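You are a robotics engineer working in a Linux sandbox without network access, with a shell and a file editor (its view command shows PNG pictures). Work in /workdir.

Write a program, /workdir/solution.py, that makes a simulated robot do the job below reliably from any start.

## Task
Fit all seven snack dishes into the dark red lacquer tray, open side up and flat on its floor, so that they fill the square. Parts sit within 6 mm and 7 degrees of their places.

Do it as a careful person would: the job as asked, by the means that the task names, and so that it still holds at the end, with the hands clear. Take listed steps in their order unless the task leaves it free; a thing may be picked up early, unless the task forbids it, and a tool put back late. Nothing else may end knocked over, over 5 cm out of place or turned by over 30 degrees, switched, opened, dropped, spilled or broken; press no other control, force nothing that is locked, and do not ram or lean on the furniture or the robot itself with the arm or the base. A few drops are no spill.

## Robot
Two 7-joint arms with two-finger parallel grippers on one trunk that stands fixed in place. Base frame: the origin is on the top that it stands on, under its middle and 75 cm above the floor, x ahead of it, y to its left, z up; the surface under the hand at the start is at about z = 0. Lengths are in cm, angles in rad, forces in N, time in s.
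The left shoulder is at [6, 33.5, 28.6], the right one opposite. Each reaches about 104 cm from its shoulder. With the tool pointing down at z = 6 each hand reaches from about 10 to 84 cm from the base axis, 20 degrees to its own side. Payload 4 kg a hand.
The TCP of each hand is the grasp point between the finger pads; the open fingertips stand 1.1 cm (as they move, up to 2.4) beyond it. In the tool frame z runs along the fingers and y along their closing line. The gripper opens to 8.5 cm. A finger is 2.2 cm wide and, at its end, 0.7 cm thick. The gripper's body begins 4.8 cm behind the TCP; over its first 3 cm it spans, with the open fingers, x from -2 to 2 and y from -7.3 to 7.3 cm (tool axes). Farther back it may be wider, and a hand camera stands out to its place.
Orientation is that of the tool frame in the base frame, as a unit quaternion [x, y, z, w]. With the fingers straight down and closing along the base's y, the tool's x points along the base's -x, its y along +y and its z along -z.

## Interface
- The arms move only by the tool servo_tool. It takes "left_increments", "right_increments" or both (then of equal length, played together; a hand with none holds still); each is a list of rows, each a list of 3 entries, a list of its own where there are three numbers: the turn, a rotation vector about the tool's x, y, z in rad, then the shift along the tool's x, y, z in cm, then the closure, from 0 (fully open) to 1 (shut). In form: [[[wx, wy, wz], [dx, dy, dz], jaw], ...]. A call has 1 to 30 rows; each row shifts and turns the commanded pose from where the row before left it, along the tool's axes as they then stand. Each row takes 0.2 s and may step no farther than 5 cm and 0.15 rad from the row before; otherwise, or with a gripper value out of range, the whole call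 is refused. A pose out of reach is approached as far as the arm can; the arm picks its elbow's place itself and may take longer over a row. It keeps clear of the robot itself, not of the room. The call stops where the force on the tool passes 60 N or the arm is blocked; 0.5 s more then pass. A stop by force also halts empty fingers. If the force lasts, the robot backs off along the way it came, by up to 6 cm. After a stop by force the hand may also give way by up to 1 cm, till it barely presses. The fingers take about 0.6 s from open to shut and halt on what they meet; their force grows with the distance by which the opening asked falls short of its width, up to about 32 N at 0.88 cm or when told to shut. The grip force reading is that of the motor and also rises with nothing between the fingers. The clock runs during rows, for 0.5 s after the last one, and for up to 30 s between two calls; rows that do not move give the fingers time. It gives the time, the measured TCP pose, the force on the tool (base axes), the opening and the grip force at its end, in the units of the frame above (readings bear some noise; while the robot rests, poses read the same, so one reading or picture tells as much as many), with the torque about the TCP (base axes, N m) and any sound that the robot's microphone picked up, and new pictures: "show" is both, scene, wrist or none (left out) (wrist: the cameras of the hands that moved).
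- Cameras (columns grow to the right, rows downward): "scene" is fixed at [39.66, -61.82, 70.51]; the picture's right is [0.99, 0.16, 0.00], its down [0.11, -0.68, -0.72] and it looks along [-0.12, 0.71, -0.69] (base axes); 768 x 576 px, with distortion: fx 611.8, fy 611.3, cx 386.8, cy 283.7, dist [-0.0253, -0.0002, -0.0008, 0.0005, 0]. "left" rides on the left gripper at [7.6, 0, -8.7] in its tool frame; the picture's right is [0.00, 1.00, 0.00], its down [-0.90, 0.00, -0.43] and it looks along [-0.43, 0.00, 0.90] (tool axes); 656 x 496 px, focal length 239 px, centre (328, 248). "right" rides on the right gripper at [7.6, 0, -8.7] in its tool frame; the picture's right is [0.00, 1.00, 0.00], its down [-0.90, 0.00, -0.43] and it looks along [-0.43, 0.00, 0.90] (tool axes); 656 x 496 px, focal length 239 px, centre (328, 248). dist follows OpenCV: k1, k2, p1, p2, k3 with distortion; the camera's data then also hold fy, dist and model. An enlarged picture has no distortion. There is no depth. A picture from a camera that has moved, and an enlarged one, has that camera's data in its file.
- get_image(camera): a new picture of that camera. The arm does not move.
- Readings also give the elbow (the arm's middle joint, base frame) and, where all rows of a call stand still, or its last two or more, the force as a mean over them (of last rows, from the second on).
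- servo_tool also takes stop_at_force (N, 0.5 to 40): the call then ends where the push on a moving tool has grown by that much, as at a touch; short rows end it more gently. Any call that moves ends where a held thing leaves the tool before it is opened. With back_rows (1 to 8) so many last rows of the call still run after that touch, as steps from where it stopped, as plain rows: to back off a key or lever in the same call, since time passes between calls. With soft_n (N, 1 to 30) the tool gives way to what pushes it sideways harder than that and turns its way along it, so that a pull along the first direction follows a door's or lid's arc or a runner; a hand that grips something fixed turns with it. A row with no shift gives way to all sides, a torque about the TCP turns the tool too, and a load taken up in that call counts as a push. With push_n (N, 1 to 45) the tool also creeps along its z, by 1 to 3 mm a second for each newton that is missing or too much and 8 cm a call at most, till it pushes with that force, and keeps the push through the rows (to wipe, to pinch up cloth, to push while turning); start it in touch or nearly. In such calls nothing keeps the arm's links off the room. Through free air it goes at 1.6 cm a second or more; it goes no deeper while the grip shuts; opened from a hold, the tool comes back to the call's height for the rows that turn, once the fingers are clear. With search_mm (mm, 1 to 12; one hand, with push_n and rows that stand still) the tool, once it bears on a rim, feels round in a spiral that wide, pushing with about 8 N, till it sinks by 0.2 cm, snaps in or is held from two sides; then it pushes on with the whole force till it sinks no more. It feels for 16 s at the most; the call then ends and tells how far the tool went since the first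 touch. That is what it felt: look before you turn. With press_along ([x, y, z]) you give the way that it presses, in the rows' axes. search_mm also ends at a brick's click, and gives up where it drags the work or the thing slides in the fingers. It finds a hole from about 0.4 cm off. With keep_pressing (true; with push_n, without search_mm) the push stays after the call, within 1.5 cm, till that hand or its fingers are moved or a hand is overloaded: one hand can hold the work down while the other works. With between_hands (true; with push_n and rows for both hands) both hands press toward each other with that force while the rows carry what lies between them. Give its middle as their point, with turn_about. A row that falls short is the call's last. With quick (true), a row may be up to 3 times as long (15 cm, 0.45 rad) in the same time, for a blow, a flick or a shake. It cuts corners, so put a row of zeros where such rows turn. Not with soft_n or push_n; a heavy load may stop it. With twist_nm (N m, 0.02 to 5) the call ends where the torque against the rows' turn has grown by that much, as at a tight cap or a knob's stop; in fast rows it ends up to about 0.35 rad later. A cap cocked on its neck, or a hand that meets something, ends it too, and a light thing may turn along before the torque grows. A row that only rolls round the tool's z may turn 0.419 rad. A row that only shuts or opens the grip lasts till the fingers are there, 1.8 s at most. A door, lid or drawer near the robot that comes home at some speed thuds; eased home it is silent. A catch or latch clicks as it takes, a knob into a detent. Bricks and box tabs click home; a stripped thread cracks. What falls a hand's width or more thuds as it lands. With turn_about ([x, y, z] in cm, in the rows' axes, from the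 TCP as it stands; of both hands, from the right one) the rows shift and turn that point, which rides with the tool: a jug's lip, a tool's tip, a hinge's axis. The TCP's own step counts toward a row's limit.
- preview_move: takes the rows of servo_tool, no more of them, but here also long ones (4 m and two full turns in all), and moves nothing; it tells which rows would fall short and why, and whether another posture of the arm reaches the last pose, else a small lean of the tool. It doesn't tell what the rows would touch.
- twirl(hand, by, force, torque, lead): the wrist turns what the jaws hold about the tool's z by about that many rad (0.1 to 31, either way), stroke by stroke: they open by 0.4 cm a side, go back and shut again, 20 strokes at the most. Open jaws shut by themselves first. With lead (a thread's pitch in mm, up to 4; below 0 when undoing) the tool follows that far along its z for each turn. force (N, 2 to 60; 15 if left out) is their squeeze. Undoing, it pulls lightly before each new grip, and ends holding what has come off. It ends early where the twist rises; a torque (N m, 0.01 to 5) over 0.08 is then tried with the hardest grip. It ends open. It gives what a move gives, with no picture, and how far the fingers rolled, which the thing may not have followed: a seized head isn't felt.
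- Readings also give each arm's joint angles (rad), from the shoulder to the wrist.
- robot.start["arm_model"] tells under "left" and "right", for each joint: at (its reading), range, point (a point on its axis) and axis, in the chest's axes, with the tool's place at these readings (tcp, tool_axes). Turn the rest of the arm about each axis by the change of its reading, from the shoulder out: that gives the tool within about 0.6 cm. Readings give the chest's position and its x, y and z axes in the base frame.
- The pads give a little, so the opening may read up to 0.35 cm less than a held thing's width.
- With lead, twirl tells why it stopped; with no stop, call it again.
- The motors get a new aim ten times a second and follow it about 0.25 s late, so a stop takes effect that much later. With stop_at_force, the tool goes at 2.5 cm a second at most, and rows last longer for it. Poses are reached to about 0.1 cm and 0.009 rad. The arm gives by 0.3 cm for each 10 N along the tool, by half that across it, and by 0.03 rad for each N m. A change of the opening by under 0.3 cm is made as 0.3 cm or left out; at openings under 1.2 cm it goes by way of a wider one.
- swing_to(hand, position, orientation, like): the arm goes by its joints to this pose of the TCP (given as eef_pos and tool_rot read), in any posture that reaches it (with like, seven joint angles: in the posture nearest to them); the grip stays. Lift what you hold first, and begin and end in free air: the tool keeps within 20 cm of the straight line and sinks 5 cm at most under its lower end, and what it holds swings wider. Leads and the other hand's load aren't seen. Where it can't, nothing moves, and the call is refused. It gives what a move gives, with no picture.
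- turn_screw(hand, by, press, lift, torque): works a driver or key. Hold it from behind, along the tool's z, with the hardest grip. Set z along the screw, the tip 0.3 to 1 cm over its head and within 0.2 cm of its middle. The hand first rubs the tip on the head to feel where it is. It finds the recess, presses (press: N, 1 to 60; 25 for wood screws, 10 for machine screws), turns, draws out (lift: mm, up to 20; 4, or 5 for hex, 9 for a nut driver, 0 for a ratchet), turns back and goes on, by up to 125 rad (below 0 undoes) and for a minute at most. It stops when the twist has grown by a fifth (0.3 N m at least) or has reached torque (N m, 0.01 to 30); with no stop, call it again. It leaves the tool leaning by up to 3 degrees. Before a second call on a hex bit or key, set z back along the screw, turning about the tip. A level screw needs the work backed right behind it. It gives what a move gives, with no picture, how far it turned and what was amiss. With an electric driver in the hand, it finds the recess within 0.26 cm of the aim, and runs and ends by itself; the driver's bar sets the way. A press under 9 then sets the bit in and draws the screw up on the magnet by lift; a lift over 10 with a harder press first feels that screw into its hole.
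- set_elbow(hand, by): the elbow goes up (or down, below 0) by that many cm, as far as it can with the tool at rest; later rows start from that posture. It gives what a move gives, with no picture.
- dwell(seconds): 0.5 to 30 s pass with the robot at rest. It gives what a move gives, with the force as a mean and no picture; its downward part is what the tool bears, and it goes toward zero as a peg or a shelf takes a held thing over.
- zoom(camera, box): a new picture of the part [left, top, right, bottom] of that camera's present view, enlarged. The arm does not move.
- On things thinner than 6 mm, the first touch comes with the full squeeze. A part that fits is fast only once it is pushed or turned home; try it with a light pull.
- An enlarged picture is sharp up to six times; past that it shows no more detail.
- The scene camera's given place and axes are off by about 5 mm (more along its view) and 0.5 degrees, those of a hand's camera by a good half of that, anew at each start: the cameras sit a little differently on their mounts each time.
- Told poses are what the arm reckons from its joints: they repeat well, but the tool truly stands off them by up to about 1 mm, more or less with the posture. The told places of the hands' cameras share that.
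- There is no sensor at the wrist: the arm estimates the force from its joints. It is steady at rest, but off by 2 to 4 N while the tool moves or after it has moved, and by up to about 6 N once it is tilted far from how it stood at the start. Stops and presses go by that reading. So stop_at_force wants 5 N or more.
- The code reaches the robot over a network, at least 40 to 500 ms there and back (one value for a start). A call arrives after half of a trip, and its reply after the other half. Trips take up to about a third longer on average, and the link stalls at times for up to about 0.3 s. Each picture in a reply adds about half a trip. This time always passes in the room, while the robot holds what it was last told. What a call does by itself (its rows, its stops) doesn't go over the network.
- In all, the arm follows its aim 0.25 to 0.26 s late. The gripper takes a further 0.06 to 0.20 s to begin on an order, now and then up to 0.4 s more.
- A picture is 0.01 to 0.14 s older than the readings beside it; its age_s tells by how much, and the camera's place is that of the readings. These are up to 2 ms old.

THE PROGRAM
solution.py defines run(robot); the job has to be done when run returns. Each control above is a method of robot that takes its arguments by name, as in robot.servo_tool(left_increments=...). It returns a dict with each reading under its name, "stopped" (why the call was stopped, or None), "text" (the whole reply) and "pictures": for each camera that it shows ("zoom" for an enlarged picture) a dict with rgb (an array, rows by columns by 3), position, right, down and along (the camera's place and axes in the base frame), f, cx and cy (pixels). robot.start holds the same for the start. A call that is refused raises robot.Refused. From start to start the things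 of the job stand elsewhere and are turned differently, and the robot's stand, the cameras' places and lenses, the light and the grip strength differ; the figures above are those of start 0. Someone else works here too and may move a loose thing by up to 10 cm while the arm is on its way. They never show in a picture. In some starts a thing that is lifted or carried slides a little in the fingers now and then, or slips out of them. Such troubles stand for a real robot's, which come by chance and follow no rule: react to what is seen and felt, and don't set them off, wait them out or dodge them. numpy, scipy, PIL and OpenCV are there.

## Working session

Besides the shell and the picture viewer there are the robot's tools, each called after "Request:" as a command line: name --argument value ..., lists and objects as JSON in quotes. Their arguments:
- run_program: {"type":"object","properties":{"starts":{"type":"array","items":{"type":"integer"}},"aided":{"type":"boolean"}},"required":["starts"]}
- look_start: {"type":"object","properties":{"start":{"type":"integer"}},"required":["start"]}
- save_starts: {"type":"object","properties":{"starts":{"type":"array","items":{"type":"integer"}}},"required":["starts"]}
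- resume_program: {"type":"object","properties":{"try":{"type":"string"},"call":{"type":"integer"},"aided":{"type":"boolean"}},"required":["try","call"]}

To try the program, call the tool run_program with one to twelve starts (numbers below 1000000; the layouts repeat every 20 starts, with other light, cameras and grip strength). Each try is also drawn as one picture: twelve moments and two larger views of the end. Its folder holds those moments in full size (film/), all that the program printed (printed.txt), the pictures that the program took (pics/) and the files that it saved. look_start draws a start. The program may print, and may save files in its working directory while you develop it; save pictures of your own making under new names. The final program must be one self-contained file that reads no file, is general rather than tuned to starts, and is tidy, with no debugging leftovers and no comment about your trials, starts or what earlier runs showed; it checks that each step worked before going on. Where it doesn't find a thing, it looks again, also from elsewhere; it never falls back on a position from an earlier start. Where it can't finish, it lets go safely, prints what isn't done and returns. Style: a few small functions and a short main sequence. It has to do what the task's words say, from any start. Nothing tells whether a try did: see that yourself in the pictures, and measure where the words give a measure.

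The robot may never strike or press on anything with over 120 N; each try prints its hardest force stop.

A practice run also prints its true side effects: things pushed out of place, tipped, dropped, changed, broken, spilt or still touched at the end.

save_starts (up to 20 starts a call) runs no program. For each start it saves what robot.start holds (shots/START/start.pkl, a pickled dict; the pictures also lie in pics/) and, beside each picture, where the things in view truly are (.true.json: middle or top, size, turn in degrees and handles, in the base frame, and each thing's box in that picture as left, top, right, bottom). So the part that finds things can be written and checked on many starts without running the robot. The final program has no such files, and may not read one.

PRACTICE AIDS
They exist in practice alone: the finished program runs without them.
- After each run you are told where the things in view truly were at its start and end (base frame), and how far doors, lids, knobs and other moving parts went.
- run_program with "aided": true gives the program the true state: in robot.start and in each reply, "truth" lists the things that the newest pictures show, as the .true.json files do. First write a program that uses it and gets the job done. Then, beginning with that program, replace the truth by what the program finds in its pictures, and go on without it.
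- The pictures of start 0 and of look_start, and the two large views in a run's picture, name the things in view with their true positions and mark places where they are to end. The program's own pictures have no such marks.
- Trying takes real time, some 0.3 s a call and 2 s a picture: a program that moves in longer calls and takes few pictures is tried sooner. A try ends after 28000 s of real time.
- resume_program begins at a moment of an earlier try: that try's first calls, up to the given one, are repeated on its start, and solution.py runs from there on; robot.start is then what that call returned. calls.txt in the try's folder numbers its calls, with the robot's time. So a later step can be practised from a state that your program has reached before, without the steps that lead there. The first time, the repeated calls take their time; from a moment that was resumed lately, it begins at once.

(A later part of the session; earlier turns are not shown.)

Request:
run_program --starts '[0]' --aided true

```text
start 0: the program ran to its end; ended at 80 s after 60 calls; force stops 0; side effects: none; picture: runs/004_start0/film.png
truly, at the start (base frame, cm): lacquer tray middle [29.1, -4.3, 0.9], turned -88.0 degrees; large triangular dish middle [40.6, 15.1, 1.4], turned 9.0 degrees; large triangular dish middle [47.3, 34.0, 1.4], turned 155.0 degrees; small triangular dish middle [11.4, -15.5, 1.4], turned -21.0 degrees; square dish middle [31.8, -23.3, 1.4], turned 134.0 degrees; small triangular dish middle [57.3, -14.0, 1.4], turned -105.0 degrees; slanted dish middle [60.2, 7.1, 1.4], turned 106.0 degrees; medium triangular dish middle [47.1, -8.8, 1.4], turned -85.0 degrees; red hot pot middle [35.7, -40.5, 3.2], turned 0.0 degrees
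truly, at the end (base frame, cm): lacquer tray middle [29.1, -4.3, 0.9], turned -88.0 degrees; large triangular dish middle [40.6, 15.1, 1.4], turned 9.0 degrees; large triangular dish middle [47.3, 34.0, 1.4], turned 155.0 degrees; small triangular dish middle [11.4, -15.5, 1.4], turned -21.0 degrees; square dish middle [31.8, -23.3, 1.4], turned 134.0 degrees; small triangular dish middle [57.3, -14.0, 1.4], turned -105.0 degrees; slanted dish middle [60.2, 7.1, 1.4], turned 106.0 degrees; medium triangular dish middle [47.1, -8.8, 1.4], turned -85.0 degrees; red hot pot middle [35.7, -40.5, 3.2], turned 0.0 degrees
005] side -1.2 [24.39, 27.5, 65.98] None [0.318, 0.473, 0.119, 1.391, -0.054, 1.285, 2.063]
left rho -2.00 t 53.7 [32.3 22.7 26. ] err [ 0.11 -0.09 -0.06] [ 0.002  0.001 -0.008] side 0.1 [6.3, 33.5, 70.69] None [0.384, 0.002, 0.016, 2.023, -0.002, 1.115, 2.018]
left rho -2.40 t 57.0 [34.4 -5.4 16. ] err [-0.14  0.03  0.01] [0.004 0.004 0.005] side 3.5 [21.89, 17.7, 64.38] None [0.789, 0.555, -0.213, 1.623, 0.127, 0.979, 2.302]
left rho -0.80 t 61.4 [30.  1. 16.] err [-0.08  0.   -0.02] [-0.    -0.003  0.001] side -1.8 [14.39, 19.09, 67.41] None [1.059, 0.393, 0.18, 1.894, -0.089, 0.864, 0.901]
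left rho 0.80 t 65.1 [24.  -2.7 16. ] err [ 0.01 -0.   -0.08] [-0.002  0.002 -0.003] side -5.9 [8.2, 15.9, 66.99] None [1.477, 0.415, 0.508, 1.906, -0.258, 0.881, -0.532]
left rho 0.80 t 66.1 [24.  -2.7 15.9] err [-0.04  0.04 -0.01] [ 0.004 -0.001  0.005] side -5.8 [8.28, 15.81, 66.9] None [1.477, 0.419, 0.506, 1.902, -0.255, 0.888, -0.527]
left rho -2.00 t 72.1 [ 11.4 -15.5  14. ] err [ 0.12 -0.11  0.06] [-0.002  0.    -0.004] side 5.5 [14.19, 10.09, 62.92] None [1.251, 0.621, -0.323, 1.595, 0.227, 0.963, 1.808]
left rho -2.00 t 73.5 [ 11.4 -15.5   7. ] err [-0.04 -0.03  0.  ] [ 0.004 -0.003  0.004] side 5.8 [14.82, 6.6, 60.09] None [1.271, 0.728, -0.298, 1.674, 0.283, 0.778, 1.765]
left rho -2.00 t 75.1 [ 11.4 -15.5  14. ] err [ 0.05 -0.01  0.06] [ 0.     0.    -0.006] side 5.5 [14.11, 10.19, 63.01] None [1.251, 0.62, -0.323, 1.602, 0.227, 0.958, 1.806]
left rho -2.00 t 75.9 [ 11.5 -15.5  14.1] err [-0.01  0.04 -0.05] [-0.002  0.002 -0.003] side 5.5 [14.19, 10.11, 62.9] None [1.25, 0.62, -0.323, 1.602, 0.227, 0.958, 1.808]
left rho -2.00 t 76.7 [ 11.5 -15.5  14.1] err [-0.01  0.04 -0.05] [0.    0.    0.007] side 5.5 [14.19, 10.11, 62.9] None [1.248, 0.62, -0.325, 1.602, 0.229, 0.958, 1.815]
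left rho -2.00 t 77.5 [ 11.5 -15.5  14.1] err [ 0.   -0.07  0.04] [ 0.     0.    -0.003] side 5.5 [14.2, 10.19, 62.98] None [1.25, 0.62, -0.323, 1.6, 0.227, 0.96, 1.808]
left rho -2.00 t 78.3 [ 11.5 -15.5  14.1] err [-0.04  0.03  0.01] [ 0.     0.002 -0.003] side 5.5 [14.2, 10.19, 62.98] None [1.25, 0.618, -0.323, 1.602, 0.227, 0.958, 1.808]
left rho -2.00 t 79.1 [ 11.5 -15.5  11.1] err [ 0.   -0.    0.02] [-0.002  0.002  0.007] side 5.8 [14.6, 8.7, 61.9] None [1.253, 0.663, -0.318, 1.635, 0.25, 0.885, 1.798]
left rho -2.00 t 79.9 [ 11.5 -15.5  11.1] err [ 0.03 -0.   -0.07] [-0.002  0.002 -0.003] side 5.7 [14.6, 8.69, 61.8] None [1.253, 0.665, -0.314, 1.635, 0.25, 0.881, 1.791]
```

```bash
cd /workdir; head -26 runs/004_start0/printed.txt | cut -c1-220
```

```text
left swing t 2.1 [50.8 26.1 62.3] err [-0.06  0.05  0.06] [-0.002 -0.002 -0.005] side 0.0 [-4.31, 35.3, 69.31] None [0.166, -0.251, 0.01, 1.499, 0.009, 0.901, 2.721]
right swing t 4.7 [ 37.6 -19.4  30.8] err [-0.02 -0.01 -0.04] [-0.002  0.     0.004] side -0.2 [10.0, -31.91, 70.49] None [0.389, 0.099, -0.012, 1.752, 0.0, 1.288, 2.421]
right rho 2.40 t 5.5 [ 37.6 -19.5  30.8] err [-0.04  0.    0.02] [-0.002  0.    -0.004] side -0.2 [10.0, -31.91, 70.49] None [0.389, 0.098, -0.012, 1.752, 0.0, 1.288, 2.421]
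right rho 2.00 t 7.5 [ 53.5 -26.   26. ] err [ 0.13 -0.04  0.04] [ 0.003 -0.004  0.001] side 2.0 [23.8, -28.7, 66.49] None [0.265, 0.447, 0.187, 1.436, -0.08, 1.265, 2.086]
right rho 2.00 t 10.2 [ 20.7 -24.8  26. ] err [-0.13 -0.05  0.04] [-0.    -0.    -0.002] side 0.5 [-4.71, -39.31, 68.81] None [0.487, -0.3, -0.009, 2.255, -0.002, 1.187, 2.04]
right rho 2.00 t 13.6 [54.9  1.5 26. ] err [0.12 0.02 0.  ] [0.001 0.004 0.006] side -0.8 [30.1, -17.3, 59.3] None [0.597, 0.752, -0.031, 0.894, 0.019, 1.497, 1.993]
right rho 2.40 t 15.8 [34.5 -4.  16. ] err [-0.04 -0.17  0.03] [-0.004 -0.006 -0.006] side -3.1 [19.92, -23.58, 67.22] None [0.628, 0.414, -0.218, 1.869, 0.115, 0.866, 2.306]
right rho 0.80 t 19.4 [29.2 -9.7 16. ] err [0.08 0.01 0.01] [ 0.007 -0.007  0.007] side 0.9 [13.3, -24.71, 69.23] None [0.899, 0.264, 0.143, 2.096, -0.052, 0.796, 0.867]
right rho -0.80 t 23.4 [23.8 -5.4 16. ] err [-0.    0.03  0.04] [-0.     0.004 -0.003] side 3.1 [9.31, -22.49, 69.2] None [1.318, 0.258, 0.389, 2.115, -0.134, 0.785, -0.637]
right rho -0.80 t 24.9 [23.8 -5.4 16. ] err [ 0.01 -0.01 -0.01] [-0.     0.004 -0.004] side 3.1 [9.31, -22.49, 69.2] None [1.316, 0.26, 0.387, 2.115, -0.134, 0.785, -0.635]
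right rho 2.00 t 30.3 [40.6 15.1 14. ] err [-0.01 -0.01  0.06] [ 0.003  0.006 -0.001] side -4.9 [27.98, -11.0, 56.9] None [0.805, 0.838, -0.288, 1.157, 0.223, 1.183, 1.864]
right rho 2.00 t 31.6 [40.6 15.1  7. ] err [ 0.    0.01 -0.06] [ 0.002 -0.002  0.001] side -5.0 [29.41, -9.3, 54.28] None [0.81, 0.918, -0.274, 1.239, 0.257, 1.018, 1.834]
right rho 2.00 t 33.2 [40.6 15.1 14. ] err [-0.05 -0.03  0.07] [-0.002 -0.002  0.001] side -5.0 [27.99, -11.2, 57.11] None [0.801, 0.831, -0.302, 1.171, 0.241, 1.171, 1.848]
right rho 2.00 t 35.8 [ 57.3 -14.   14. ] err [ 0.   -0.08 -0.19] [-0.003  0.003  0.001] side -2.8 [32.81, -26.31, 60.3] None [0.264, 0.719, -0.15, 1.379, 0.108, 1.051, 1.929]
right rho 2.00 t 36.9 [ 57.3 -14.    7. ] err [0.02 0.04 0.09] [-0.004 -0.     0.001] side -2.9 [35.5, -25.4, 57.6] None [0.269, 0.81, -0.145, 1.445, 0.133, 0.892, 1.908]
right rho 2.00 t 38.2 [ 57.3 -14.   14. ] err [-0.04  0.04 -0.07] [ 0.011 -0.     0.001] side -2.9 [32.99, -26.3, 60.2] None [0.264, 0.724, -0.164, 1.367, 0.129, 1.07, 1.911]
right rho 2.00 t 39.6 [47.1 -8.8 14. ] err [ 0.01 -0.06  0.02] [-0.003 -0.003 -0.004] side -3.4 [27.4, -24.69, 63.79] None [0.391, 0.581, -0.211, 1.653, 0.147, 0.92, 1.887]
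right rho 2.00 t 41.0 [47.1 -8.8  7. ] err [ 0.08  0.02 -0.03] [0.001 0.002 0.001] side -3.9 [31.0, -23.01, 60.91] None [0.401, 0.698, -0.195, 1.712, 0.182, 0.75, 1.855]
right rho 2.00 t 42.5 [47.1 -8.8 14. ] err [-0.1  -0.04  0.03] [-0.001  0.003 -0.002] side -3.5 [27.4, -24.69, 63.78] None [0.396, 0.579, -0.202, 1.651, 0.138, 0.923, 1.892]
right swing t 45.4 [ 50.8 -39.6  62.3] err [-0.04 -0.06  0.02] [ 0.004  0.002 -0.   ] side -0.3 [-4.4, -32.4, 69.39] None [-0.112, -0.25, 0.024, 1.496, 0.021, 0.908, 1.876]
left swing t 47.5 [37.6 19.5 30.8] err [-0.02  0.01 -0.01] [ 0.002 -0.002 -0.001] side 0.6 [10.2, 32.32, 70.48] None [0.298, 0.101, -0.113, 1.751, 0.012, 1.288, 2.587]
left rho -2.40 t 48.5 [37.6 19.5 30.8] err [0.04 0.04 0.  ] [ 0.    -0.002 -0.002] side 0.5 [10.2, 32.2, 70.4] None [0.307, 0.103, -0.101, 1.749, 0.01, 1.29, 2.405]
left rho -2.00 t 50.8 [53.9 21.1 26. ] err [-0.08 -0.1   0.06] [-0.004  0.     0.005] side -1.2 [24.39, 27.5, 65.98] None [0.318, 0.473, 0.119, 1.391, -0.054, 1.285, 2.063]
left rho -2.00 t 53.7 [32.3 22.7 26. ] err [ 0.11 -0.09 -0.06] [ 0.002  0.001 -0.008] side 0.1 [6.3, 33.5, 70.69] None [0.384, 0.002, 0.016, 2.023, -0.002, 1.115, 2.018]
left rho -2.40 t 57.0 [34.4 -5.4 16. ] err [-0.14  0.03  0.01] [0.004 0.004 0.005] side 3.5 [21.89, 17.7, 64.38] None [0.789, 0.555, -0.213, 1.623, 0.127, 0.979, 2.302]
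left rho -0.80 t 61.4 [30.  1. 16.] err [-0.08  0.   -0.02] [-0.    -0.003  0.001] side -1.8 [14.39, 19.09, 67.41] None [1.059, 0.393, 0.18, 1.894, -0.089, 0.864, 0.901]
```

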